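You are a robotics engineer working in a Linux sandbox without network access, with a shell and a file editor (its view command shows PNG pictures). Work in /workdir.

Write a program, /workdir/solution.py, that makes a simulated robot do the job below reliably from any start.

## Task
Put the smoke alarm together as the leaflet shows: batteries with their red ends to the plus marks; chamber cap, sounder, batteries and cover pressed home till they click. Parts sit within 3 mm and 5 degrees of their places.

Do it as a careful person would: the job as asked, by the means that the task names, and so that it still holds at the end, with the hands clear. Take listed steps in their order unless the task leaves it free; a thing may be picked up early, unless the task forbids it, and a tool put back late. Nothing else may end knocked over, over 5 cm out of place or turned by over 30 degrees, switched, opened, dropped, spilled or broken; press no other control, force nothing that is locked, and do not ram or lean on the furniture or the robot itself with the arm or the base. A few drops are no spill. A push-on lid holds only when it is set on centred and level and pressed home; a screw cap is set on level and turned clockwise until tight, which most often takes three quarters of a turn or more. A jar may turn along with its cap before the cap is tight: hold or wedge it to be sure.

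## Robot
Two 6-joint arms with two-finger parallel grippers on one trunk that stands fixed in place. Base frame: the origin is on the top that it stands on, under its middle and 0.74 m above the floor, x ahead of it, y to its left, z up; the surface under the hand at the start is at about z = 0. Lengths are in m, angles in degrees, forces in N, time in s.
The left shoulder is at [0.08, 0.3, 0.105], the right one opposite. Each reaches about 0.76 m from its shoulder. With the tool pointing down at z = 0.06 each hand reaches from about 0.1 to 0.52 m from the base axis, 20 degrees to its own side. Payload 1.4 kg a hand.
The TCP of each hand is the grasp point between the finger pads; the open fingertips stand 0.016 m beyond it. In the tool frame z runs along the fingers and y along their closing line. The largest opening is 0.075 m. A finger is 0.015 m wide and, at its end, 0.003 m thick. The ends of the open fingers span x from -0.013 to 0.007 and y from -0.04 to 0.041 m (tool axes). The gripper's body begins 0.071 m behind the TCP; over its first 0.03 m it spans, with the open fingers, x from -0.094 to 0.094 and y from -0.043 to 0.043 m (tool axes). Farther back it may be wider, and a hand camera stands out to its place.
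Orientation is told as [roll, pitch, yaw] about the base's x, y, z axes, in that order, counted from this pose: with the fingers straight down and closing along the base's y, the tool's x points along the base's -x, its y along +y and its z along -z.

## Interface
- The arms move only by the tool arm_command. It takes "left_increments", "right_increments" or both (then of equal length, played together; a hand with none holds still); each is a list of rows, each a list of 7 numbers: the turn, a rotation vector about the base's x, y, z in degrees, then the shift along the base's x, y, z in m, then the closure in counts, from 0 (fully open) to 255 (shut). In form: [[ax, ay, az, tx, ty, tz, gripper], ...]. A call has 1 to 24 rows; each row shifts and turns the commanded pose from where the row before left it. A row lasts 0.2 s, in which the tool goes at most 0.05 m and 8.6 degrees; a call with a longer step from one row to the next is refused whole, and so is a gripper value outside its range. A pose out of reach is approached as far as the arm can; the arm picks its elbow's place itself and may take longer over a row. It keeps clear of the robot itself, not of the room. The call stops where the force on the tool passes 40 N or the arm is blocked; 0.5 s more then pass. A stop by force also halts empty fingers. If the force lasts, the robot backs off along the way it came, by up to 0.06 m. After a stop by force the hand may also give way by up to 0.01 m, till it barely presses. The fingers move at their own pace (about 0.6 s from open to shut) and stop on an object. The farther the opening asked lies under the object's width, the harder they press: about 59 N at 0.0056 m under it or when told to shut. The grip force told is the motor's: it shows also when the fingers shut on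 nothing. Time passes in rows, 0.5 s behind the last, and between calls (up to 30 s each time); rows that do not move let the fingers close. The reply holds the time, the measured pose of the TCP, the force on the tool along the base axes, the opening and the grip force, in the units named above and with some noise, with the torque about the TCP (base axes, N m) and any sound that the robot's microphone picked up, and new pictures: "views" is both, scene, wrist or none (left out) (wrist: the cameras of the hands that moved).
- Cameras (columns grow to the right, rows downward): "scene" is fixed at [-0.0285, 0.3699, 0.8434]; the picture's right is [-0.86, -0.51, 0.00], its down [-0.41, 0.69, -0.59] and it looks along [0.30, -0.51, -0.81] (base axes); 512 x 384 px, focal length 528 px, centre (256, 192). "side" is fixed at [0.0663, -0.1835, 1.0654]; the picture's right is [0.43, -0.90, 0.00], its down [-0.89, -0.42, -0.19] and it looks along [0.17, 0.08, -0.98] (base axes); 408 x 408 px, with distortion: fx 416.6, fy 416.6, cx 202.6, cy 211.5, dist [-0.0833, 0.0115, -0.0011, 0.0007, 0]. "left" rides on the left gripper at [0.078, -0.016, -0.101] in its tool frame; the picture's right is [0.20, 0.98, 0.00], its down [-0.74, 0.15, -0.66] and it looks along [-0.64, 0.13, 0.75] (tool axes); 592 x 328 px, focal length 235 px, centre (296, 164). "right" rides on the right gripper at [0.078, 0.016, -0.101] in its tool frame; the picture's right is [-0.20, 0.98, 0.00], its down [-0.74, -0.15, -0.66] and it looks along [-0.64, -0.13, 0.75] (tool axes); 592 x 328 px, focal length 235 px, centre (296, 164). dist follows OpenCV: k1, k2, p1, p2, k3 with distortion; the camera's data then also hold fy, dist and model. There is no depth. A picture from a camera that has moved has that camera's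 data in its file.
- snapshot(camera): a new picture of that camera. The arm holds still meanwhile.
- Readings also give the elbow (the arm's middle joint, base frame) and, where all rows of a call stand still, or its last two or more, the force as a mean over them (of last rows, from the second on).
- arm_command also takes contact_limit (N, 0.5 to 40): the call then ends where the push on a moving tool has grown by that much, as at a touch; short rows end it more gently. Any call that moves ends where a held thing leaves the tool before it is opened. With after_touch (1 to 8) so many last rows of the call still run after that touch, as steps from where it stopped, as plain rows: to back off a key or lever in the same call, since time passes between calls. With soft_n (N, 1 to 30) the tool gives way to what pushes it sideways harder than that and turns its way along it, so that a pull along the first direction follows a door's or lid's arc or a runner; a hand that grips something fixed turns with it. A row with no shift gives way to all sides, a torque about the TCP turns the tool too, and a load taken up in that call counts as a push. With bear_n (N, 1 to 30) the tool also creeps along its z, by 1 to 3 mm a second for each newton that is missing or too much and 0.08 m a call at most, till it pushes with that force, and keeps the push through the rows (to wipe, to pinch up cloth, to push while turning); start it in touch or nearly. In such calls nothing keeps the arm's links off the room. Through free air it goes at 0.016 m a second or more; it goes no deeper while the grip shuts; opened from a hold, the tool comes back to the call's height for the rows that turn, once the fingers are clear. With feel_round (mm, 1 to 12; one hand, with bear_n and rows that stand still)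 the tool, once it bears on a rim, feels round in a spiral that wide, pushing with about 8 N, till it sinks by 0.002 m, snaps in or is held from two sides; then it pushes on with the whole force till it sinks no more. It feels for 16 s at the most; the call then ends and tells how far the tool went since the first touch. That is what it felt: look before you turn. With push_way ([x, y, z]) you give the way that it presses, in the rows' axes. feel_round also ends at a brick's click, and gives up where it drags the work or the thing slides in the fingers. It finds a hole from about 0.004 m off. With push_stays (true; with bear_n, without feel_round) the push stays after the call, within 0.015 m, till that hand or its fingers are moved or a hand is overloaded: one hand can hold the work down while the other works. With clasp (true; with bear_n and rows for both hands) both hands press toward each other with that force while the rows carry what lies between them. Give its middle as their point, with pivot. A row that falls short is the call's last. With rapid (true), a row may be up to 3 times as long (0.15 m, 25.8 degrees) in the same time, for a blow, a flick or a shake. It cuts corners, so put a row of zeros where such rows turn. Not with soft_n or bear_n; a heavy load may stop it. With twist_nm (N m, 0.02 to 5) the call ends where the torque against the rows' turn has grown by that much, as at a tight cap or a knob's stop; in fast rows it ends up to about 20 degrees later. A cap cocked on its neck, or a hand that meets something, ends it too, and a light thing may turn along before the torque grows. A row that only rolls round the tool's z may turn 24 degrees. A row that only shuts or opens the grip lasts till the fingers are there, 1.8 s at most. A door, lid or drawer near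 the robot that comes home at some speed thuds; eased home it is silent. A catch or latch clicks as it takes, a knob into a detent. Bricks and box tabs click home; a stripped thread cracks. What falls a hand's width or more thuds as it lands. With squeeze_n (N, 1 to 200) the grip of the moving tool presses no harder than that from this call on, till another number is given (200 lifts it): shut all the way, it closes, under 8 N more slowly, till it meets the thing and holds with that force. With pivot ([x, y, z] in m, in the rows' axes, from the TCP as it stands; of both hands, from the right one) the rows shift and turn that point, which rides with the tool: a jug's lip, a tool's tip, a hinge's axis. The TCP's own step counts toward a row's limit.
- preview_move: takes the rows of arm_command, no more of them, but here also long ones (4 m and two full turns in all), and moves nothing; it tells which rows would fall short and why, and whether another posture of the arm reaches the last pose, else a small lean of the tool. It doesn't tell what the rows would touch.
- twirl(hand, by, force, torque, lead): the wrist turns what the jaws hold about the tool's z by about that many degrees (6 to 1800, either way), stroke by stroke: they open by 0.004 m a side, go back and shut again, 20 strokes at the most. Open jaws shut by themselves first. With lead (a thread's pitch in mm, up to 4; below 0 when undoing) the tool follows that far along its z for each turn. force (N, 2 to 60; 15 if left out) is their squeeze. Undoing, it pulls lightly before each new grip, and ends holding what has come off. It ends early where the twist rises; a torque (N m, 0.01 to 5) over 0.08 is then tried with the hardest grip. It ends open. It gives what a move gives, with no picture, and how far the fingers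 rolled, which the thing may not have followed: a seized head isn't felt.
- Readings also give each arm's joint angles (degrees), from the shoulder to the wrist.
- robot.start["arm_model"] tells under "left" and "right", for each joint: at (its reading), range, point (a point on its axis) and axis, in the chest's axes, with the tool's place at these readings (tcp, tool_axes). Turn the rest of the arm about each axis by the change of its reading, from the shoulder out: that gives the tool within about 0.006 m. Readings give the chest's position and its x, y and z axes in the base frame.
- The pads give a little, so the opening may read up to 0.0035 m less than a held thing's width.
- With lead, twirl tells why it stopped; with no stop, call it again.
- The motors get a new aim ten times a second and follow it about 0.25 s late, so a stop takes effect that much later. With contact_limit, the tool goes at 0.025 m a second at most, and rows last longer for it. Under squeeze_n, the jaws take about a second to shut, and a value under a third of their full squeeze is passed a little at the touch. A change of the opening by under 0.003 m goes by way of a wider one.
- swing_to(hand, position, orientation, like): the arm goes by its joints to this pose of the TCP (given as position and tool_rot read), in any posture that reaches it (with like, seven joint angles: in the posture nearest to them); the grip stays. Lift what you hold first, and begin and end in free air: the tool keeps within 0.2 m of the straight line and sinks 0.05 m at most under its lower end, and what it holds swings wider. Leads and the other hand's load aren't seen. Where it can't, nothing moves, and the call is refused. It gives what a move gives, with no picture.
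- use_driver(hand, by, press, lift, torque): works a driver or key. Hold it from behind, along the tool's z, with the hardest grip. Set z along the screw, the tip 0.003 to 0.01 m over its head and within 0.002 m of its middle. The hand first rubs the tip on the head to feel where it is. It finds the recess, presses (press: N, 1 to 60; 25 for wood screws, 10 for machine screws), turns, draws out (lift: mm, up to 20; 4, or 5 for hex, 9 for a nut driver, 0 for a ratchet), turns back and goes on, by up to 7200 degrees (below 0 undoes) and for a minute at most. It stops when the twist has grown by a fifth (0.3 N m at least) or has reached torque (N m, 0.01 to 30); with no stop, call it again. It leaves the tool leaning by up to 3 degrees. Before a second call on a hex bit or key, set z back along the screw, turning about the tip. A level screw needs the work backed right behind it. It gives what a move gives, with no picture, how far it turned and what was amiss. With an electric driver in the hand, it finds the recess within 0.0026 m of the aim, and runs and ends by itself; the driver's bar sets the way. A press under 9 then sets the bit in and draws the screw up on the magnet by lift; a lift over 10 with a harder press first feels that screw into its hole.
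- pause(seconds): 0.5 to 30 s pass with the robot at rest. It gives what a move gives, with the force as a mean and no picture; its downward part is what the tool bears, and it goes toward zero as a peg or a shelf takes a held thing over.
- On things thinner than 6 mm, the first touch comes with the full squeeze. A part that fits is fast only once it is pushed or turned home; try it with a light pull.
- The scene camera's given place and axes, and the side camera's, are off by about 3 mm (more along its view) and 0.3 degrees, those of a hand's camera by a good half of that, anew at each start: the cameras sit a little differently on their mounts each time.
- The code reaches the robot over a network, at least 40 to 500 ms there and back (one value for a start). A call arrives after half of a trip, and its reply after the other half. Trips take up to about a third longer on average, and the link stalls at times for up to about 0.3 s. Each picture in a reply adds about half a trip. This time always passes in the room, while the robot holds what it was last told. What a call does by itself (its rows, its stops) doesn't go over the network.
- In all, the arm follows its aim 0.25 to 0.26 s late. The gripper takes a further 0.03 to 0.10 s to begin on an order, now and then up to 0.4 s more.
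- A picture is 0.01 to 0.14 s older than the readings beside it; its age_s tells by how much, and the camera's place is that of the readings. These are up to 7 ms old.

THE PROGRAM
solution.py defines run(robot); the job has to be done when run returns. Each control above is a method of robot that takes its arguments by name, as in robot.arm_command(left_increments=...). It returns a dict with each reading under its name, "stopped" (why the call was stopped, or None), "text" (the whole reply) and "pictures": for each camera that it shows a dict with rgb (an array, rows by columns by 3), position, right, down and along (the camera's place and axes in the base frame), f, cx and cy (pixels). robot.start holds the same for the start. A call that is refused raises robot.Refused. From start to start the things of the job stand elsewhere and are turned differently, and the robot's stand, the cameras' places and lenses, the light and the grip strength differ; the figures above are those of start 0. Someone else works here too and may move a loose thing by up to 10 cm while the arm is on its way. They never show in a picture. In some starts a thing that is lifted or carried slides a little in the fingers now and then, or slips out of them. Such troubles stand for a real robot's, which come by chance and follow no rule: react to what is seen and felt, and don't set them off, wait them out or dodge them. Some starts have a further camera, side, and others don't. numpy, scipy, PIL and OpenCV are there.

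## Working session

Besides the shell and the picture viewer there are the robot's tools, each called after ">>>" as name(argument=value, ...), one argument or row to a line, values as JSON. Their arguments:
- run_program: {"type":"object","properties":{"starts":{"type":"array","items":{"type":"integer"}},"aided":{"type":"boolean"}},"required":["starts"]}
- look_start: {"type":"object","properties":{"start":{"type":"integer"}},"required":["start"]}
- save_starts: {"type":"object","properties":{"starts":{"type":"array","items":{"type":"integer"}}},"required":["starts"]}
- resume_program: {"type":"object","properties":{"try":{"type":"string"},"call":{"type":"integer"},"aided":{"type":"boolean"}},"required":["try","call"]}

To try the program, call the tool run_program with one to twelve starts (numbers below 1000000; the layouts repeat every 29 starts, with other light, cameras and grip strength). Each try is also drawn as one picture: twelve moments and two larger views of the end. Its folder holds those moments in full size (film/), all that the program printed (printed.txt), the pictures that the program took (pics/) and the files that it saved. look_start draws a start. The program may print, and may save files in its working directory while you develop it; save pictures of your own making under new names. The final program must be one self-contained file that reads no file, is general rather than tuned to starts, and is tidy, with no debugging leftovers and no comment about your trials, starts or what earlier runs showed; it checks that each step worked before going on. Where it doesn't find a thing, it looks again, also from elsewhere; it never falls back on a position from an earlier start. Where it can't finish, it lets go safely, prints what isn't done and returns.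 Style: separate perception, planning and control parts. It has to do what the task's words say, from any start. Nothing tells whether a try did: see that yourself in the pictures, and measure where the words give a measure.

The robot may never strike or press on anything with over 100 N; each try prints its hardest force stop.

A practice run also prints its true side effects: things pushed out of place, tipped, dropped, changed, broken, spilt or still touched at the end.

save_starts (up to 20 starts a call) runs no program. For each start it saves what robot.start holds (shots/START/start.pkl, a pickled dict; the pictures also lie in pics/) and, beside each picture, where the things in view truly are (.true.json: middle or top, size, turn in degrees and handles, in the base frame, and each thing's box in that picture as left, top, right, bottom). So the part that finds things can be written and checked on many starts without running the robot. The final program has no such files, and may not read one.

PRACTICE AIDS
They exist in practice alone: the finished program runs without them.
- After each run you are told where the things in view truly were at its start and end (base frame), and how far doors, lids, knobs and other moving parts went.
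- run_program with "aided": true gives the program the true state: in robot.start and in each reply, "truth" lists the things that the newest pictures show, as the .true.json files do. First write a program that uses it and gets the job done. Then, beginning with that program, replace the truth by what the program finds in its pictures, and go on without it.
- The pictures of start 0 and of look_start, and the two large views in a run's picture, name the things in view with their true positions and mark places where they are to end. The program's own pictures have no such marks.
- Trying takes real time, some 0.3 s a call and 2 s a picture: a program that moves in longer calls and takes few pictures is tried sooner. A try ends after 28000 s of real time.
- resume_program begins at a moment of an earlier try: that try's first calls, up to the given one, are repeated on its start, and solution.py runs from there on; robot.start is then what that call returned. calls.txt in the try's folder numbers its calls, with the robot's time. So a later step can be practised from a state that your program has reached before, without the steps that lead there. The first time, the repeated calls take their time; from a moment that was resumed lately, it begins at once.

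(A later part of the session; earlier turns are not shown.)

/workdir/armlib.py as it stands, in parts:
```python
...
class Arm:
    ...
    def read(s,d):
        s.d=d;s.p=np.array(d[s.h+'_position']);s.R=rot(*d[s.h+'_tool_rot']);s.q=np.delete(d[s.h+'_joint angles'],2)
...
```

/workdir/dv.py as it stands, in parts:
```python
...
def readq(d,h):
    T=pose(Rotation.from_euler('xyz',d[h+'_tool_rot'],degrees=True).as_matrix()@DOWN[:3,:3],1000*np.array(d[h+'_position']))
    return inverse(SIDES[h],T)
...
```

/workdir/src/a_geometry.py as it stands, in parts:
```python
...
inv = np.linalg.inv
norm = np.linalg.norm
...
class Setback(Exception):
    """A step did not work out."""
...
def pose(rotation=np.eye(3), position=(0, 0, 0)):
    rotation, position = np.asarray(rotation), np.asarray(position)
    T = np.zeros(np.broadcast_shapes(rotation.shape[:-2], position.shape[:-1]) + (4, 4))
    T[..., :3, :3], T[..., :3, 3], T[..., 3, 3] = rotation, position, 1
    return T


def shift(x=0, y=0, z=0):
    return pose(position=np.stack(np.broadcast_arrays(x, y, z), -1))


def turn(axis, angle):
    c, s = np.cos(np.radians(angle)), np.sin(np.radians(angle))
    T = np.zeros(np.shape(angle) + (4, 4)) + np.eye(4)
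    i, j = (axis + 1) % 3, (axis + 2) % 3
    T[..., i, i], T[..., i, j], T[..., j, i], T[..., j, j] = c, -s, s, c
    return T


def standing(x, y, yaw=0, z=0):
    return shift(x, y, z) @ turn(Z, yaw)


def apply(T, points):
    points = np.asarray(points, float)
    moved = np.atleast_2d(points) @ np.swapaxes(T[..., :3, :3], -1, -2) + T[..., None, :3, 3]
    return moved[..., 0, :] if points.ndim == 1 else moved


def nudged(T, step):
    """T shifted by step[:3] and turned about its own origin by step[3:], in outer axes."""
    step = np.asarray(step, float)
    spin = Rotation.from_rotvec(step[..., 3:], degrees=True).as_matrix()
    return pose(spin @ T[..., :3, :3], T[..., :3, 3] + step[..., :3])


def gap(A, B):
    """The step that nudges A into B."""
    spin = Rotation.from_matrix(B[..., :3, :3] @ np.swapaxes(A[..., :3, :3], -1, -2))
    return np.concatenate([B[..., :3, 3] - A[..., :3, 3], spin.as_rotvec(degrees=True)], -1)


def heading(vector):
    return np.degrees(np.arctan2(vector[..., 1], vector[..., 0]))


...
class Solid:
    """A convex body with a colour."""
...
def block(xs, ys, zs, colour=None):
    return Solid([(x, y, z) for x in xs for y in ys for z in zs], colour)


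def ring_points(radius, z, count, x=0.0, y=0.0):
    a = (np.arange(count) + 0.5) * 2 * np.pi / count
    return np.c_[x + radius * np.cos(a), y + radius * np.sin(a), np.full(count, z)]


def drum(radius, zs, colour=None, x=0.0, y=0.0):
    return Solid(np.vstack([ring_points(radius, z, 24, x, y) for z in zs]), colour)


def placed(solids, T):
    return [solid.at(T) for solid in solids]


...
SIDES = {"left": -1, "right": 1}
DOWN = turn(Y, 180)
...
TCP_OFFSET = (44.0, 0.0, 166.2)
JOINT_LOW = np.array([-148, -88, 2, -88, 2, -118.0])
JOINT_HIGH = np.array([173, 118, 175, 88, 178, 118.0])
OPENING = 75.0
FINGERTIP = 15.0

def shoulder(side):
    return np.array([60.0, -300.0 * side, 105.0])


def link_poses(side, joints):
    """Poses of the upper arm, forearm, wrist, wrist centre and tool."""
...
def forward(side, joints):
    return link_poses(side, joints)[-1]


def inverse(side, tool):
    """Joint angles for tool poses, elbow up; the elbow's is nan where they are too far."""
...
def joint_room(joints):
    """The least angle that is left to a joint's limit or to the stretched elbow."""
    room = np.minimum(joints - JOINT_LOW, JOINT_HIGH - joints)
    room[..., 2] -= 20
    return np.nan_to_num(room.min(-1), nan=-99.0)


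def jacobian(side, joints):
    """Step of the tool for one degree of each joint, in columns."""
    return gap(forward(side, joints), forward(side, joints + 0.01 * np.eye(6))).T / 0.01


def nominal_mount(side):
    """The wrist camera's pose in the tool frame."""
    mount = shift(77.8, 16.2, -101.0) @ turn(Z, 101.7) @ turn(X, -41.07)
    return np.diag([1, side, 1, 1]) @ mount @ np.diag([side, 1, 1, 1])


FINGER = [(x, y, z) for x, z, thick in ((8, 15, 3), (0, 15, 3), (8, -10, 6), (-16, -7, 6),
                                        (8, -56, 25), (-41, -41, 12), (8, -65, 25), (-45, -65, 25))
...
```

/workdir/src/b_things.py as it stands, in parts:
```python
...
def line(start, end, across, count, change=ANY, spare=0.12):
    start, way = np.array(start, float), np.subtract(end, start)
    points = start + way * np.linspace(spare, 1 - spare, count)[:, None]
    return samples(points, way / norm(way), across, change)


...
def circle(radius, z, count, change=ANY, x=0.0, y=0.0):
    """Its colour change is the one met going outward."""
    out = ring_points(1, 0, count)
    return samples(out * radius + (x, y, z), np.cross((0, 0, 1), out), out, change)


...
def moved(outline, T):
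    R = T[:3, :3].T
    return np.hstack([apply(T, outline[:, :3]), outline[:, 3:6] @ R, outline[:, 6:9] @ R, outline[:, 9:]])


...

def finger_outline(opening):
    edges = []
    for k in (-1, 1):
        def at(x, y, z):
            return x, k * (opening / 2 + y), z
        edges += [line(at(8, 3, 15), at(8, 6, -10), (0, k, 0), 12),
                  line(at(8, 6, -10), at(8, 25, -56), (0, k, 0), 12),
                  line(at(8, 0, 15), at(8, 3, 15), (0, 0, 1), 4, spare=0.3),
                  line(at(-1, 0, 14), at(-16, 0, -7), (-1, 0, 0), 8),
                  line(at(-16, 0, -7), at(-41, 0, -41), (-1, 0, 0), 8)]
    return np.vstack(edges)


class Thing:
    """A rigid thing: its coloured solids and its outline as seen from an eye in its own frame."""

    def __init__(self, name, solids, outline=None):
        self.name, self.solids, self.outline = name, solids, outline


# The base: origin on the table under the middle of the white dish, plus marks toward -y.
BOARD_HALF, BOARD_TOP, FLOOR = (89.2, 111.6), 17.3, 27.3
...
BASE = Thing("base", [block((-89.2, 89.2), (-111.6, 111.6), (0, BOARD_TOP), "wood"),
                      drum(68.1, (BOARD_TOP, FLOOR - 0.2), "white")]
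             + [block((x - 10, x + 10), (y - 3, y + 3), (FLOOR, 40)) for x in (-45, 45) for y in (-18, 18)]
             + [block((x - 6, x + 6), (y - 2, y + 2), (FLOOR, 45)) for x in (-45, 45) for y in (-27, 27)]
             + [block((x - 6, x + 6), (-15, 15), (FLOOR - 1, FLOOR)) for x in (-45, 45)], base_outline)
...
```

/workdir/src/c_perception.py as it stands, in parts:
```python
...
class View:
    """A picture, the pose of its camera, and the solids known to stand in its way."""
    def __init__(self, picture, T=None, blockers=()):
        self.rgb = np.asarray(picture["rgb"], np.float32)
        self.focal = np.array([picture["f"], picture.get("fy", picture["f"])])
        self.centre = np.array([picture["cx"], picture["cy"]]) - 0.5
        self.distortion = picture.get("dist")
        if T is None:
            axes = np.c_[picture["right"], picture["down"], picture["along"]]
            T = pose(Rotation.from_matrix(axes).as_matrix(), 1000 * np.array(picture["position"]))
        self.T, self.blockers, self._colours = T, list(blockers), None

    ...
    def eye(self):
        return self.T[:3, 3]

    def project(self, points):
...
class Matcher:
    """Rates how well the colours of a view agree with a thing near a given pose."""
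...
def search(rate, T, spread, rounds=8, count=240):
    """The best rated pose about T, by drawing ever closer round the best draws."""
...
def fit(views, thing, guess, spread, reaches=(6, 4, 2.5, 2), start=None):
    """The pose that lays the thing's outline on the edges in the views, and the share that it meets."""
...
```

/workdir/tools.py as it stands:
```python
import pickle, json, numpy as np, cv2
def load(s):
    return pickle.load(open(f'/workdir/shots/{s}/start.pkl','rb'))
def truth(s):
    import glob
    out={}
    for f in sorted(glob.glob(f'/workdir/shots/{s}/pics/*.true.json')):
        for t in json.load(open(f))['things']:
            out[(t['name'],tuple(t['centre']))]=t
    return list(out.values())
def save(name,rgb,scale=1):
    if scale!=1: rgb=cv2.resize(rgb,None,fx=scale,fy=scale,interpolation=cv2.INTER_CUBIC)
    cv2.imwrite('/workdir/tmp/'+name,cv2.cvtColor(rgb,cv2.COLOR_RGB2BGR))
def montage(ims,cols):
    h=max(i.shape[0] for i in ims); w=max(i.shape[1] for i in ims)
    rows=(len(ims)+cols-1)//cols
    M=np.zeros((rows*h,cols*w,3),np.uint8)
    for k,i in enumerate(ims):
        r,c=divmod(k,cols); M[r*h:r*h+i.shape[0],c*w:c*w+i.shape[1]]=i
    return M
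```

```bash
cd /workdir; python - <<'E'
p='src/a_geometry.py';s=open(p).read()
s=s.replace("shift(77.8, 16.2, -101.0)","shift(77.8, 15.7, -101.0)").replace("FINGERTIP = 15.0","FINGERTIP = 16.0")
a=s.index('FINGER = [')
s=s[:a]+'''# A finger's corners: x, z and the thickness outward from its pad.
FINGER = np.array([(x, y, z) for x, z, thick in (
    (7, 16, 2), (0, 16, 2), (8.5, -9, 5), (-21, -7, 5), (8.5, -57, 24), (-46, -36, 12), (8.5, -66, 25), (-50, -66, 25))
    for y in (0, thick)])
FINGERS = {k: [Solid(corners * (1, k, 1)) for corners in (FINGER[:8], FINGER[4:])] for k in (-1, 1)}
PALM = block((-94, 14), (-62, 62), (-100, -59))


def hand_solids(opening):
    return [PALM] + [solid.at(shift(y=k * opening / 2)) for k in FINGERS for solid in FINGERS[k]]


def arm_balls(side, opening):
    """Balls (x, y, z, radius) that cover each link of link_poses, in its own frame."""
    fingers = [(x, k * (opening / 2 + y), z, radius) for k in (-1, 1) for x, y, z, radius in (
        (5, 1.5, 14, 2), (1, 1.5, 14, 2), (5, 2, 6, 3), (-5, 2, 6, 3), (4, 2, -3, 4), (-12, 2, -3, 4), (3, 4, -16, 6),
        (-10, 4, -16, 6), (-22, 4, -16, 6), (0, 7, -32, 10), (-28, 6, -32, 10), (-4, 12, -56, 15), (-40, 12, -56, 15))]
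    palm = [(x, y, -85, 26) for x in (-8, -70) for y in (-40, 0, 40)]
    camera = [(82, 16 * side, -112, 30), (40, 8 * side, -110, 25)]
    return [np.array(balls, float) for balls in (
        [(0, 0, z, 48) for z in (0, 66, 132, 198, 264)],
        [(0, 0, 0, 45), (60, 0, 55, 42), (120, 0, 60, 38), (180, 0, 60, 38), (245, 0, 60, 45)],
        [(30, 0, -25, 40), (75, 0, -70, 40), (30, 0, -74, 38)],
        [(0, 0, 0, 40), (0, 0, -45, 38)],
        fingers + palm + camera)]


def body_balls(side, joints, opening, load=np.zeros((0, 4))):
    """Centres, radii and link numbers of the balls that cover an arm and its load."""
    groups = arm_balls(side, opening)
    groups[-1] = np.vstack([groups[-1], load])
    centres = [apply(T, balls[:, :3]) for T, balls in zip(link_poses(side, joints), groups)]
    links = np.repeat(np.arange(len(groups)), [len(balls) for balls in groups])
    return np.concatenate(centres, -2), np.vstack(groups)[:, 3], links
'''
open(p,'w').write(s)
p='src/b_things.py';s=open(p).read()
a=s.index('def finger_outline');b=s.index('class Thing')
s=s[:a]+s[b:]
s=s.replace('''# The base: origin''','''def fingers_outline(eye):
    edges = []
    for k in (-1, 1):
        for start, end, across, count in (
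                ((8.5, 1.4, 11.1), (8.5, 4.9, -8), (0, k, 0), 12), ((8.5, 5, -12), (8.4, 21, -50), (0, k, 0), 12),
                ((8.5, 0.6, 11.1), (8.5, 2.4, 11.1), (0, 0, 1), 4), ((-4.6, -1, 10), (-20.1, -0.7, -7), (-1, 0, 0), 8),
                ((-21.9, -0.4, -9), (-45.8, 1.2, -36), (-1, 0, 0), 8)):
            edges.append(line(*(np.array([start, end]) + (0, OPENING / 2, 0)) * (1, k, 1), across, count))
    return np.vstack(edges)


OPEN_FINGERS = Thing("fingers", [], fingers_outline)

# The base: origin''')
open(p,'w').write(s)
E
cat > t.py <<'E'
from dv import *
ims=[]
LEAF=Solid([(x,y,z) for y in(-210,210) for x,z in((-96.5,0),(38,265),(96.5,0))])
for s in (0,2,3,7,9,12):
    st=load(s);tr=truth(s)
    for cam in ('scene','side') if s in(0,2,3) else ('scene',):
        v=View(st['pictures'][cam]);im=st['pictures'][cam]['rgb'].copy()
        for h in SIDES:
            C,r,l=body_balls(SIDES[h],readq(st,h),75)
            for c,rr in zip(C,r):
                u=v.project(c);z=apply(inv(v.T),c)[2]
                if z>50: cv2.circle(im,tuple(u.round().astype(int).tolist()),int(rr*v.focal[0]/z),(0,255,255),1)
        t=[t for t in tr if t['name']=='leaflet'][0]
        L=LEAF.at(standing(1000*t['centre'][0],1000*t['centre'][1],t['yaw']+90))
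        U=v.project(L.corners).round().astype(int).tolist()
        for a,b in((0,1),(1,2),(0,2),(3,4),(4,5),(3,5),(0,3),(1,4),(2,5)): cv2.line(im,U[a],U[b],(255,0,255),1)
        for r,z in((50,0),(50,50),(25,150),(25,300)): cv2.polylines(im,[v.project(ring_points(r,z,24)).astype(np.int32)],True,(255,255,0))
        ims.append(im)
save('a.png',montage(ims,3))
E
python t.py
```

```text
Traceback (most recent call last):
  File "/workdir/t.py", line 13, in <module>
    t=[t for t in tr if t['name']=='leaflet'][0]
      ~~~~~~~~~~~~~~~~~~~~~~~~~~~~~~~~~~~~~~~^^^
IndexError: list index out of range
```

View /workdir/tmp/a.png

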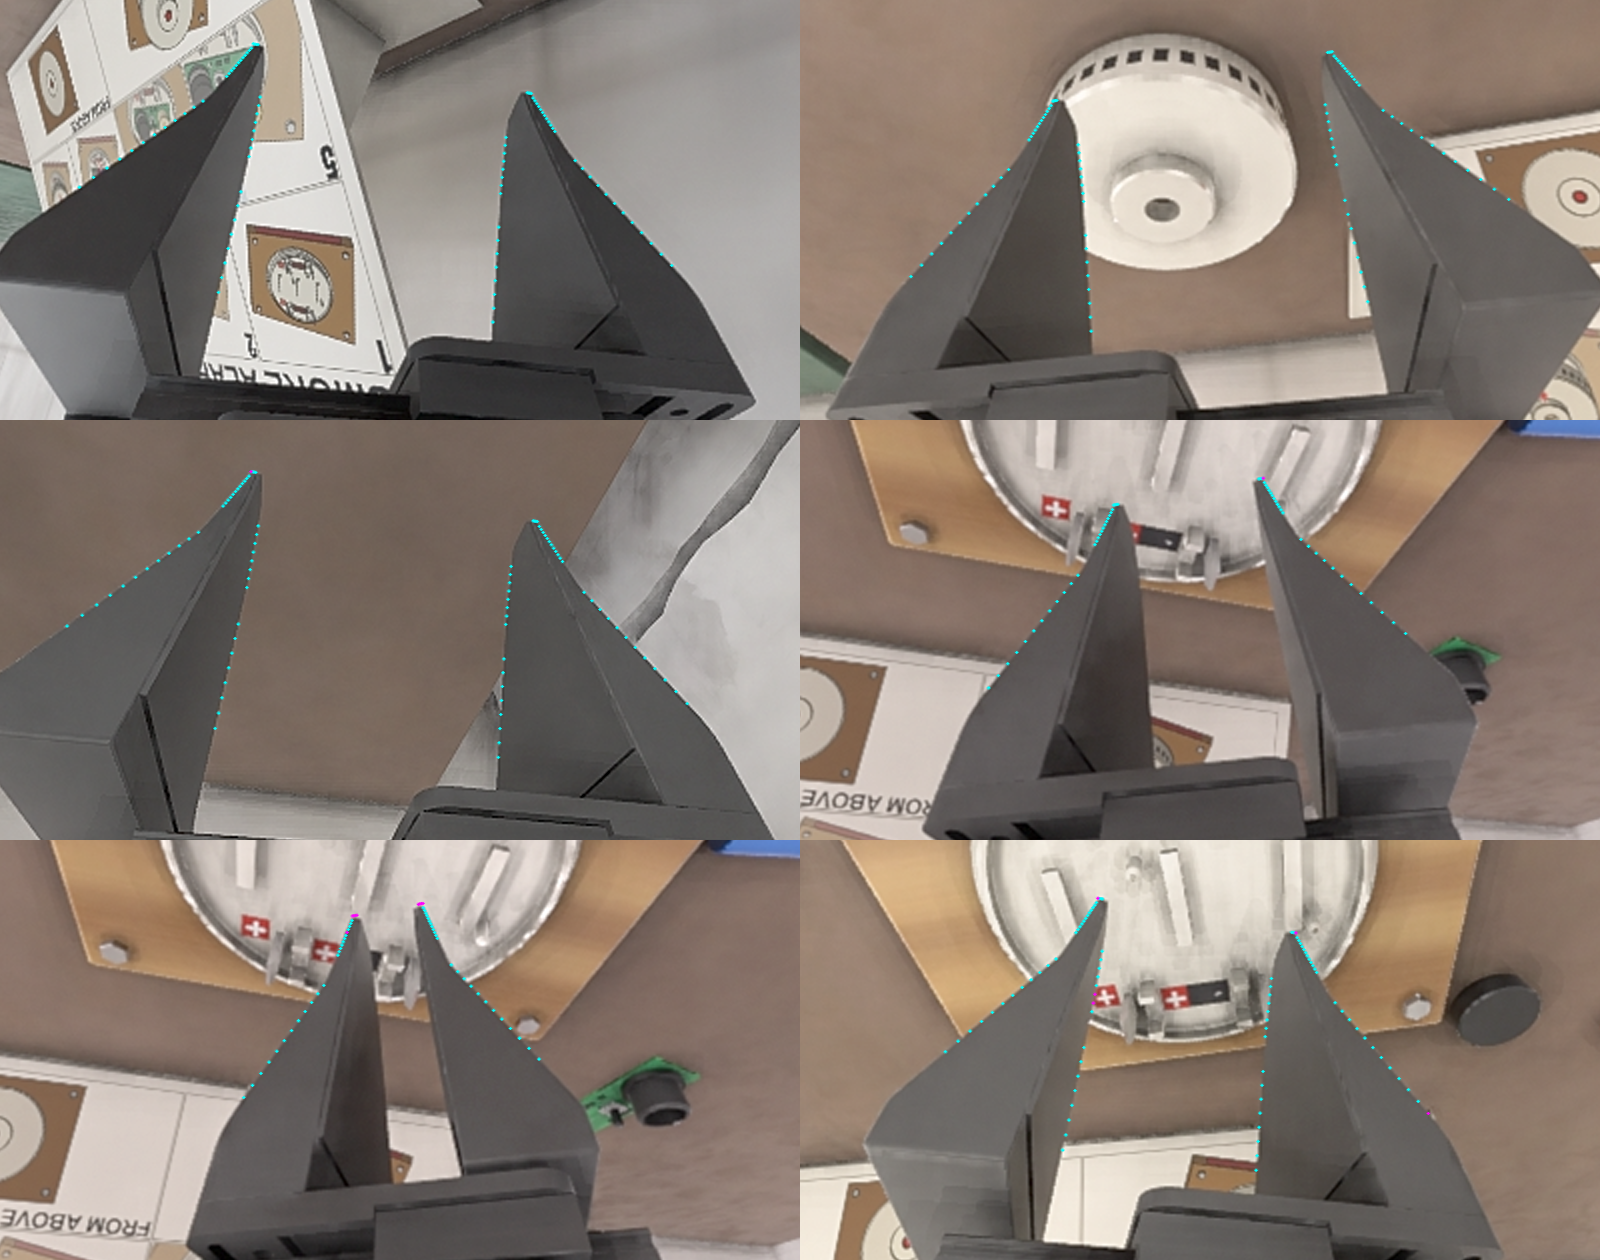

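```bash
cd /workdir; rm tmp/a.png; sed -i 's/for s in (0,2,3,7,9,12):/print([s for s in range(40) if not any(t["name"]=="leaflet" for t in truth(s))]);print([s for s in range(40) if "side" not in load(s)["pictures"]])\nfor s in (0,2,3,7,9,12):/; s/        t=\[t for t in tr if t\[.name.\]==.leaflet.\]\[0\]/        t=([t for t in tr if t["name"]=="leaflet"]+[dict(centre=[5,5],yaw=0)])[0]/' t.py; python t.py
```

```text
[5, 7, 26, 34, 36]
[]
```

View /workdir/tmp/a.png

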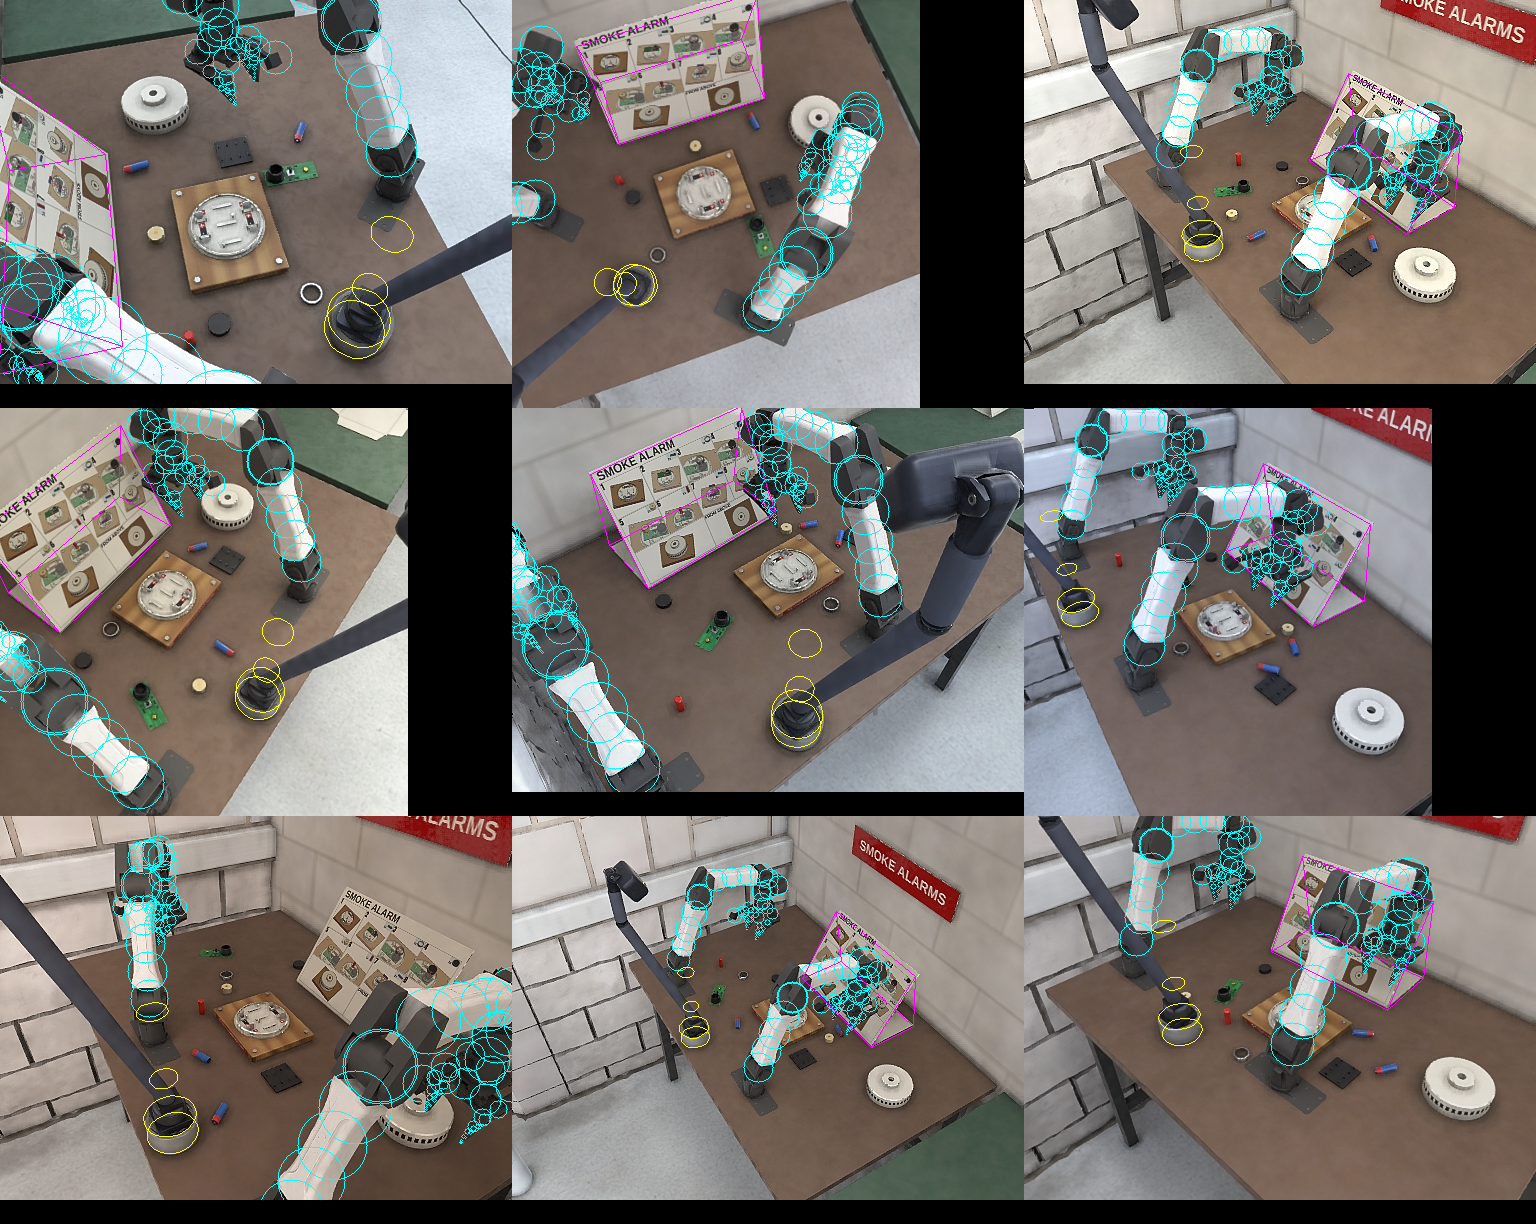

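```bash
cd /workdir
cat > src/d_planning.py <<'E'
from c_perception import *  # BUILD-DROP


# =============================================================================
# Planning
# =============================================================================

class Item:
    """A loose part, with its pose on the table if that is known."""

    def __init__(self, thing, T=None):
        self.thing, self.T, self.fitted = thing, T, False


class Bench:
    """What is known of the room."""

    def __init__(self):
        self.base, self.leaflet, self.items, self.arms = None, None, [], []

    def fixtures(self):
        solids = ROBOT_FEET + placed(BASE.solids[:2] + [BASE_FITTINGS, BATTERY_REST], self.base)
        return solids + ([] if self.leaflet is None else placed(LEAFLET.solids[:1], self.leaflet))

    def parts(self, without=None):
        return [solid for item in self.items if item is not without and item.T is not None
                for solid in placed(item.thing.solids, item.T)]

    def clearance(self, arm, joints, opening=None, load=None, without=None):
        """The gap between an arm and everything else, for each row of joint angles."""
        centres, radii, links = arm.balls(joints, opening, load)
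        hand = links >= 2
        gaps = centres[..., Z] - radii + np.where(radii < 12, 10, 0)
        soft = [(solid, 0) for solid in self.fixtures() + self.parts(without)]
        wide = [(solid, 8) for solid in placed(WALLS, self.base)]
        if self.leaflet is not None:
            wide.append((LEAFLET.solids[0].at(self.leaflet), 12))
        for solid, margin in soft + wide:
            gaps = np.minimum(gaps, solid.clearance(centres) - radii - margin)
        gaps = gaps[..., hand].min(-1)
        own = norm(centres[..., links == 4, None, :] - centres[..., None, links == 0, :], axis=-1)
        gaps = np.minimum(gaps, (own - radii[links == 4, None] - radii[links == 0]).min((-1, -2)))
        for other in self.arms:
            if other is not arm:
                theirs, sizes, _ = other.balls(other.joints)
                theirs, sizes, big = theirs[sizes > 9], sizes[sizes > 9], radii > 9
                apart = norm(centres[..., big, None, :] - theirs, axis=-1) - radii[big, None] - sizes
                gaps = np.minimum(gaps, apart.min((-1, -2)) - 20)
        return gaps


def between(start, end, step=2.5):
    count = int(np.abs((end - start) * (1, 1, 1, 0.7, 0.7, 0.35)).max() / step) + 1
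    return start + (end - start) * np.linspace(0, 1, count + 1)[:, None]


def withdrawn(arm, joints, radius, height):
    """The joint angles with the hand drawn in to the radius and up to the height, or None."""
    T = arm.tool_at(joints)
    way = (apply(T, -np.array(TCP_OFFSET)) - shoulder(arm.side) - arm.origin) * (1, 1, 0)
    joints = arm.solve(shift(*way * min(0, radius / norm(way) - 1)) @ shift(z=max(0, height - T[Z, 3])) @ T)
    return joints if joint_room(joints) > 1 else None


def plan_route(bench, arm, goal, margin=12):
    """Joint waypoints from where the arm is to the goal, as low and as direct as is safe."""
    start = arm.joints
    ends = bench.clearance(arm, np.array([start, goal]))
    known = {}

    def free(a, b):
        key = (a.tobytes(), b.tobytes())
        if key not in known:
            path = between(a, b)
            away = np.abs(path[:, None] - (start, goal)).max(-1)
            needed = np.minimum(margin, (ends - 3 + 0.2 * away).min(-1))
            known[key] = (bench.clearance(arm, path) >= needed).all()
        return known[key]

    def way_out(joints, radius, height):
        via = withdrawn(arm, joints, radius, height)
        for corner in (joints, withdrawn(arm, joints, 999, height), withdrawn(arm, joints, radius, 0)):
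            if via is not None and corner is not None and free(joints, corner) and free(corner, via):
                return [corner, via]

    options = [(radius, height) for radius in (999, 380, 320, 260, 210, 170) for height in (0, 70, 95, 120, 150, 180)]
    for radius, height in sorted(options, key=lambda option: option[1] + max(0, 400 - option[0]) / 3):
        out, back = way_out(start, radius, height), way_out(goal, radius, height)
        if out and back:
            a, b = out[-1], back[-1]
            for corner in (a, np.r_[a[0], b[1:]], np.r_[b[0], a[1:]]):
                if free(a, corner) and free(corner, b):
                    return out + [corner] + back[::-1] + [goal]
    raise Setback("no free way for the %s arm" % arm.name)


def tool_down(yaw, pitch=0):
    """The tool's orientation; a positive pitch swings the fingers away from the camera."""
    return turn(Z, yaw) @ turn(Y, -np.asarray(pitch)) @ DOWN


def viewpoints(bench, arm, target, distances, margin):
    """Reachable joint angles from which the wrist camera sees the target clear of the fingers."""
    bearing = heading(target - shoulder(arm.side))
    grid = np.meshgrid(np.arange(-100, 101, 25), (-10, 0, 15, 30, 45), distances, (-25, 0, 25))
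    spin, pitch, distance, aside = (axis.ravel() for axis in grid)
    R = turn(Z, bearing) @ turn(Y, -pitch) @ tool_down(spin)
    sight = (arm.mount @ turn(Y, aside) @ turn(X, 14))[:, :3, Z]
    tools = pose(R[:, :3, :3], target) @ pose(position=-arm.mount[:3, 3] - distance[:, None] * sight)
    joints = arm.solve(tools)
    joints = joints[joint_room(joints) > 5]
    return joints[bench.clearance(arm, joints) > margin] if len(joints) else joints
E
cat >> src/b_things.py <<'E'

# The leaflet stands on an easel that faces its -x.
LEAFLET = Thing("leaflet", [Solid([(x, y, z) for y in (-210, 210) for x, z in ((-97, 0), (25, 267), (97, 0))])])

# The fixed surroundings: the first three in the frame of the base, the last in the robot's.
BASE_FITTINGS = drum(66, (FLOOR, 45))
BATTERY_REST = block((-92, -20), (-221, -149), (0, 11))
WALLS = [block((410, 900), (-2000, 2000), (0, 2000)), block((-2000, 2000), (590, 900), (0, 2000))]
ROBOT_FEET = [drum(50, (0, 60)), Solid(np.vstack([ring_points(30, 60, 8), ring_points(40, 600, 8, x=-220)]))] + [
    drum(42, (0, 110), x=60, y=y) for y in (-300, 300)]
E
cat > src/e_control.py <<'E'
from d_planning import *  # BUILD-DROP


# =============================================================================
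# Control
# =============================================================================

FRICTION_BAND = np.array([0.3, 0.4, 0.65, 0.45, 0.4, 0.65])
DROOP = np.array([0, 0.45, 0, 0, 0, 0])
STIFFNESS = np.array([80, 80, 80, 40, 10, 10]) * np.pi / 180 * 1000
NO_LOAD = np.zeros((0, 4))


class Arm:
    """One arm: its calibration, and moves that make up for its joints' friction and softness.

    A joint stops short of its aim by a lead that depends on the way it last moved. Both
    leads are learnt from each fine move and added to the next one.
    """

    def __init__(self, robot, name):
        self.robot, self.name, self.side = robot, name, SIDES[name]
        self.offsets, self.origin, self.mount = np.zeros(6), np.zeros(3), nominal_mount(self.side)
        self.sightings, self.sounds = [], []
        self.leads = np.array([-FRICTION_BAND, FRICTION_BAND]) - DROOP
        self.closure, self.load = 0, NO_LOAD
        self.read(robot.start)
        self.aim = self.joints

    def read(self, reply):
        rotation = Rotation.from_euler("xyz", reply[self.name + "_tool_rot"], degrees=True).as_matrix()
        self.joints = inverse(self.side, pose(rotation, 1000 * np.array(reply[self.name + "_position"])) @ DOWN)
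        self.opening = 1000 * reply[self.name + "_opening"]
        self.force = np.array(reply[self.name + "_wrist_force"])
        self.sounds += [text for text in reply["text"].splitlines() if "click" in text]

    def tool_at(self, joints):
        return shift(*self.origin) @ forward(self.side, joints + self.offsets)

    @property
    def tool(self):
        return self.tool_at(self.joints)

    def solve(self, tool):
        return inverse(self.side, shift(*-self.origin) @ tool) - self.offsets

    def balls(self, joints, opening=None, load=None):
        centres, radii, links = body_balls(self.side, joints + self.offsets, self.opening if opening is None else opening,
                                           self.load if load is None else load)
        return centres + self.origin, radii, links

    def send(self, aims, **options):
        """Plays a row for each aim. Returns False if the arm was stopped on the way."""
        aims = np.clip(aims, JOINT_LOW + 0.2, JOINT_HIGH - 0.2)
        for first in range(0, len(aims), 24):
            batch = aims[first:first + 24]
            tools = forward(self.side, np.vstack([self.aim, batch]))
            steps = gap(tools[:-1], tools[1:])
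            rows = [[*map(float, step[3:]), *map(float, step[:3] / 1000), self.closure] for step in steps]
            reply = self.robot.arm_command(**{self.name + "_increments": rows}, **options)
            self.read(reply)
            if reply["stopped"] or any("out of reach" in key for key in reply):
                self.aim = self.joints
                return False
            self.aim = batch[-1]
        return True

    def spaced(self, waypoints, stride):
        """Aims along the waypoints, at most a stride apart at the tool and closer at both ends."""
        path = np.vstack([between(a, b, 0.5) for a, b in zip([self.aim] + waypoints, waypoints)])
        tools = forward(self.side, path)
        steps = gap(tools[:-1], tools[1:])
        cost = np.maximum(norm(steps[:, :3], axis=1) / stride, norm(steps[:, 3:], axis=1) / 7.5)
        rows = np.r_[0, np.cumsum(cost)]
        marks = np.linspace(0, rows[-1], int(rows[-1]) + 2)[1:]
        if len(marks) > 2:
            marks = np.sort(np.r_[marks, marks[0] / 3, marks[-1] - marks[0] / 3])
        return np.transpose([np.interp(marks, rows, joint) for joint in path.T])

    def follow(self, waypoints):
        last = next((a for a in waypoints[-2::-1] if np.abs(a - waypoints[-1]).max() > 0.1), self.joints)
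        aims = [joints - DROOP for joints in waypoints[:-1]] + [self.led(waypoints[-1], waypoints[-1] - last)]
        if not self.send(self.spaced(aims, 35)):
            raise Setback("the %s arm was stopped on its way" % self.name)

    def led(self, joints, way):
        return joints + np.where(way > 0, self.leads[1], np.where(way < 0, self.leads[0], self.leads.mean(0)))

    def shortfall(self, tool):
        """The joint motion that takes the tool to a pose, leaving alone what is near enough."""
        way = self.solve(tool) - self.joints
        if not np.isfinite(way).all():
            raise Setback("out of the %s arm's reach" % self.name)
        way[3:] *= np.abs(way[3:]) > 0.2
        slopes = jacobian(self.side, self.joints + self.offsets)[:3, :3]
        way[:3] += np.linalg.solve(slopes, gap(self.tool_at(self.joints + way), tool)[:3])
        way[:3] *= np.abs(way[:3]) * norm(slopes, axis=0) > 0.08
        return way

    def step(self, tool, stride=10, learn=True):
        """One straight move toward a pose."""
        start, way = self.joints, self.shortfall(tool)
        here = self.tool
        line_step = gap(here, self.tool_at(start + way))
        count = int(max(norm(line_step[:3]) / stride, norm(line_step[3:]) / 5)) + 1
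        stations = self.solve(nudged(here, line_step * np.linspace(0, 1, count + 1)[:, None]))
        ways = np.where(way != 0, np.diff(stations, axis=0), 0)
        aims = self.led(stations[1:], ways)
        if not self.send(np.vstack([self.spaced([aims[0]], 30), aims[1:], aims[-1]])):
            raise Setback("the %s hand met something" % self.name)
        if learn:
            limit = 2.2 * FRICTION_BAND + 0.3
            lead = np.clip(self.aim - self.joints, -limit - DROOP, limit - DROOP)
            self.leads = np.where([ways[-1] < 0, ways[-1] > 0], lead, self.leads)

    def settle(self, tool, tolerance=0.3, tries=6):
        for _ in range(tries):
            miss = gap(self.tool, tool)
            if max(norm(miss[:2]), abs(miss[2]) / 2, norm(miss[3:]) / 2) < tolerance:
                break
            self.step(tool)

    def grip(self, opening, **options):
        self.closure = int(np.clip(255 * (1 - opening / OPENING), 0, 255))
        self.send([self.aim] * 3, **options)

    def look(self):
        reply = self.robot.snapshot(camera=self.name)
        self.read(reply)
        return View(reply["pictures"][self.name], self.tool @ self.mount, placed(hand_solids(self.opening), self.tool))

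    def calibrate_mount(self, views):
        """Finds the camera's place on the hand from pictures of the open fingers."""
        views = [View(view.picture, self.mount) for view in views]
        fingers, share = fit(views, OPEN_FINGERS, np.eye(4), (2, 2, 2, 0.1, 0.1, 0.1), (9, 6, 4, 2.5, 2))
        if share > 0.5:
            self.mount = inv(fingers) @ self.mount

    def calibrate_joints(self):
        """Fits joint offsets and a shift of the arm to all camera poses found from the base."""
        joints, cameras, distances = (np.array(column) for column in zip(*self.sightings))
        spreads = np.outer(distances / 200, (1, 1, 1, 0.3, 0.3, 0.3))
        tools = cameras @ inv(self.mount)

        def misses(unknown):
            modelled = shift(*unknown[6:]) @ forward(self.side, joints + unknown[:6])
            return np.r_[(gap(modelled, tools) / spreads).ravel(), unknown / ((5,) * 6 + (15,) * 3)]

        unknown = least_squares(misses, np.r_[self.offsets, self.origin], loss="soft_l1").x
        self.offsets, self.origin = unknown[:6], unknown[6:]
E
python - <<'E'
p='/workdir/src/c_perception.py';s=open(p).read()
s=s.replace('''        self.rgb = np.asarray(picture["rgb"], np.float32)''','''        self.picture, self.rgb = picture, np.asarray(picture["rgb"], np.float32)''')
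s+='''

def sight_base(view, base, thing, spread):
    """The camera's pose as told by the base in its picture, or None."""
    start = base
    if spread > 3:
        start, _ = search(Matcher(view, thing, base), base, np.array([1, 1, 0.6, 0.15, 0.15, 0.2]) * spread)
    spreads = np.array([1, 1, 1, 0.4, 0.4, 0.4]) * max(spread, 3)
    T, share = fit([view], thing, base, spreads, (10, 7, 5, 3, 2, 2) if spread > 3 else (5, 3, 2, 2), start)
    return base @ inv(T) @ view.T if share > 0.55 else None
'''
open(p,'w').write(s)
E
cat > t.py <<'E'
from dv import *
for run in ('006_start4','006_start10','006_start15','006_start0'):
    try: L=pickle.load(open(f'runs/{run}/log.pkl','rb'))
    except: continue
    I=L[-1];B=standing(*I['c']*1000,I['a'])
    for d in L:
        if d['tag']!='base' or 'pictures' not in d or not d['pictures']: continue
        h=d['hand'];tool=forward(SIDES[h],readq(d,h))
        v=View(d['pictures'][h],tool@nominal_mount(SIDES[h]),placed(hand_solids(75),tool))
        t=time.time();M=Matcher(v,BASE,B);S,sc=search(M,B,np.array([1,1,.6,.15,.15,.2])*25)
        T,sh=fit([v],BASE,B,(25,25,25,10,10,10),(10,7,5,3,2,2),S)
        print(run,h[0],round(M.visible,2),round(sc,2),round(sh,2),gap(S,T).round(0),gap(B,T).round(0),round(time.time()-t,2))
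E
python t.py
```

```text
006_start4 l 0.28 0.38 0.95 [-5.  1.  1. -5. -4.  0.] [ -6. -22.  18.  -4.  -2.  -2.] 0.65
006_start4 l 0.72 0.63 0.5 [-9. -2.  5.  2. -2.  0.] [  2. -20.  18.  -3.   1.  -0.] 0.53
006_start4 l 0.42 0.52 0.93 [-0.  6.  6. -6.  2.  1.] [ -7. -22.  19.  -4.  -2.  -2.] 0.51
006_start4 r 0.67 0.55 0.42 [-9. -1.  0. -1.  5. -0.] [-12. -14.  -4.  -3.  12.  -4.] 0.52
006_start4 r 0.63 0.48 0.32 [-4. -2.  1. -1.  3. -2.] [ -0. -11.  -1.  -3.   7.  -3.] 0.52
006_start4 r 0.41 0.33 0.24 [-3.  1. 10.  3.  9. -2.] [-7. 14. -0.  1. 11. -1.] 0.57
006_start4 r 0.53 0.42 0.39 [ 0. -2. -0. -3.  6.  3.] [-10.  -7.  -8.  -7.   5.  -5.] 0.6
006_start4 r 0.69 0.49 0.97 [-2. -5.  2.  3.  5. -4.] [-15. -18.  -3.  -1.   7.  -3.] 0.55
006_start4 r 0.59 0.48 1.0 [ 1. -2.  2. -1.  4. -1.] [-12.  -7.  -0.  -0.   7.  -3.] 0.56
006_start4 r 0.36 0.38 0.33 [ 1.  1. -2. -3.  6.  1.] [-11. -20.  -3.   1.   6.  -3.] 0.58
006_start4 r 0.74 0.62 0.96 [ 0. -1. -2. -1.  2.  0.] [-15. -10. -13.  -0.   7.  -2.] 0.52
006_start4 r 0.66 0.46 0.33 [-7.  2.  4. -2.  4.  6.] [  2.  -9. -23.  -4.  14.   3.] 0.57
006_start4 r 0.45 0.44 0.27 [ 2. -2.  1.  6. -6.  0.] [ 14.  -0. -18.   3.  -6. -10.] 0.58
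006_start4 r 0.61 0.5 0.38 [-5. -4.  1. -1.  6. -4.] [ -4. -12.  -2.  -3.  11.  -5.] 0.51
006_start10 l 0.7 0.62 0.94 [-0. -0. -6. -2. -5. -2.] [  6. -11.  -2.  -2.  -3.   1.] 0.5
006_start10 l 0.64 0.55 0.96 [-6. -0.  1.  0. -5.  3.] [ 3. -9. -1. -2. -3.  1.] 0.58
006_start10 l 0.48 0.46 0.94 [-1. -7. -4.  2. -4.  3.] [ 3. -5. -1. -1. -3.  1.] 0.53
006_start10 l 0.5 0.45 0.4 [ 1. -3. -2.  0.  1.  1.] [ 2. 13. -3. -7. -1.  4.] 0.56
006_start10 l 0.74 0.62 0.97 [ 2.  1. -6. -2. -2. -0.] [ 4. -9.  1. -2. -3.  1.] 0.47
006_start10 l 0.56 0.46 0.95 [-1. -4. -1. -2. -3.  2.] [  2. -12.  -1.  -3.  -3.   1.] 0.53
006_start10 l 0.36 0.39 0.95 [-1.  8.  1. -5. -1. -0.] [  0. -15.   1.  -3.  -3.   1.] 0.58
006_start10 l 0.64 0.53 0.95 [ 3. -5. -9. -2. -3.  4.] [  5. -10.   9.  -3.  -3.   1.] 0.51
006_start10 l 0.68 0.68 0.97 [-2.  3.  0. -2. -7.  6.] [  9. -11.  11.  -3.  -3.   1.] 0.53
006_start10 l 0.43 0.4 0.39 [ 2. -1.  1. -0. -5. -2.] [15. -8. -6. -2. -3.  1.] 0.45
006_start10 l 0.63 0.53 0.97 [-3. -0. -1. -0. -4.  0.] [ 2. -8. -1. -2. -3.  1.] 0.54
006_start10 r 0.29 0.31 0.52 [ 3. -2. -7.  1. -3. -4.] [  8.  27. -13.  -3.  -1.  -4.] 0.47
006_start10 r 0.43 0.4 0.5 [ 2. -6.  1.  1.  5.  2.] [-2. 16.  0. -3.  3.  1.] 0.41
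006_start10 r 0.69 0.62 0.95 [-8.  1.  4. -1. -2. -4.] [-1. -2.  1.  1.  1. -2.] 0.5
006_start15 l 0.58 0.51 0.97 [-1.  2.  0.  1.  1. -0.] [-2.  9. -0.  1.  3. -1.] 0.49
006_start15 l 0.45 0.31 0.27 [ 2.  3. -4. -3.  2. -0.] [ -2.   7. -10.  -0.   1.   2.] 0.52
006_start15 l 0.63 0.31 0.93 [-2. 15.  1. -2.  4. -5.] [ 1. 14. -5.  2.  2. -1.] 0.56
006_start15 l 0.61 0.08 0.95 [-3.  5. -8. -1.  2. -1.] [-2. 15. -8.  2.  3. -1.] 0.47
006_start15 r 0.68 0.58 0.97 [-4. -3. -3.  3. -3. -3.] [-3.  6. -4.  1.  1.  1.] 0.48
006_start15 r 0.62 0.54 0.98 [-1. -1. -1.  2. -2. -2.] [-1.  4. -3.  2.  0.  1.] 0.54
006_start15 r 0.37 0.42 0.39 [-1. -0. -2. -1.  3.  3.] [-2. 20. -6. -5.  3.  4.] 0.61
006_start15 r 0.57 0.5 0.97 [-3.  3. -4.  3.  2.  1.] [-4.  9. -4.  2.  1.  1.] 0.47
006_start15 r 0.65 0.62 0.97 [ 1. -2. -4.  3.  0.  1.] [-2.  7. -4.  2.  1.  1.] 0.49
006_start15 r 0.64 0.53 0.97 [ 1. -2. -4.  0. -2.  2.] [-2.  3. -3.  2.  0.  1.] 0.49
006_start15 r 0.35 0.36 0.32 [ 0. -2. -3. -1.  1.  0.] [ -2. -22.  -1.   2.   2.   1.] 0.53
006_start15 r 0.78 0.62 0.96 [-3.  2. -0. -1.  0.  3.] [-2.  5. -2.  1.  0.  1.] 0.47
006_start15 r 0.64 0.59 0.95 [ 2.  4. -2.  1. -2.  2.] [-0.  9. -1.  1. -0.  2.] 0.5
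006_start15 r 0.63 0.55 0.97 [ 0.  3. -2.  3. -2. -0.] [-2.  4. -3.  2.  1.  1.] 0.5
006_start0 l 0.24 0.34 0.53 [-6.  7.  1. -3. -5.  7.] [  4. -42.  -2.  -3.  -2.   7.] 0.48
006_start0 l 0.36 0.37 0.26 [-4.  3.  2. -4. -2.  4.] [ 27. -23. -18.  -5.   1.   3.] 0.5
006_start0 l 0.18 0.22 0.23 [-4. -1. -3. -8. -1.  3.] [ 38. -26.  -9.  -9.  -0.   2.] 0.49
006_start0 l 0.2 0.31 0.0 [0. 0. 0. 0. 0. 0.] [ 18. -66. -25.  -0.  -4.   2.] 0.38
006_start0 l 0.22 0.03 0.0 [ 6. 24.  0. -1.  0. -2.] [0. 0. 0. 0. 0. 0.] 0.46
006_start0 l 0.32 0.38 0.0 [0. 0. 0. 0. 0. 0.] [-10. -77. -20.   1.  -1.  -2.] 0.38
006_start0 l 0.05 0.29 0.16 [-18.  38.  25.   3.   2.   1.] [53.  5. 49.  6.  3. -1.] 0.35
006_start0 l 0.04 0.42 0.13 [-11.  27.  22.   3.  -8.  -7.] [ 94. -13.  20.  10.  -4. -11.] 0.3
006_start0 r 0.71 0.53 0.85 [ 2.  2. -0.  2. -2.  3.] [-5.  5. -5.  2. -1.  6.] 0.5
006_start0 r 0.7 0.55 0.84 [ 3.  0.  1.  1. -2.  2.] [-6.  5. -5.  2. -1.  6.] 0.49
006_start0 r 0.7 0.55 0.84 [ 3.  1.  0.  2. -3.  2.] [-6.  5. -5.  2. -1.  6.] 0.49
006_start0 r 0.87 0.63 0.91 [-1.  0. -4.  2.  3.  2.] [-7. 12. -4.  2. -1.  6.] 0.47
006_start0 r 0.94 0.72 0.82 [ 1.  3. -2.  2.  0.  1.] [-7.  6. -3.  2. -1.  6.] 0.58
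006_start0 r 0.08 0.05 0.47 [-5.  8.  3.  6. -3.  8.] [-15.  -4.  -5.   6.  -3.   8.] 0.52
006_start0 r 0.07 0.09 0.25 [-0.  9.  5.  5. -8.  8.] [-48. -34. -12.   5. -10.   6.] 0.48
006_start0 r 0.24 0.18 0.45 [ 3.  2.  3.  8. 10. -2.] [  8. -10. -22.   9.  11.   5.] 0.51
006_start0 r 0.23 0.22 0.22 [-25. -21.  32.  -4.   2.   5.] [  6. -15.  15.  -5.   3.   4.] 0.46
006_start0 r 0.31 0.26 0.23 [ 3.  1. -8. -1. -9.  3.] [ 17.  -5. -22.  -0.  -8.   1.] 0.39
```

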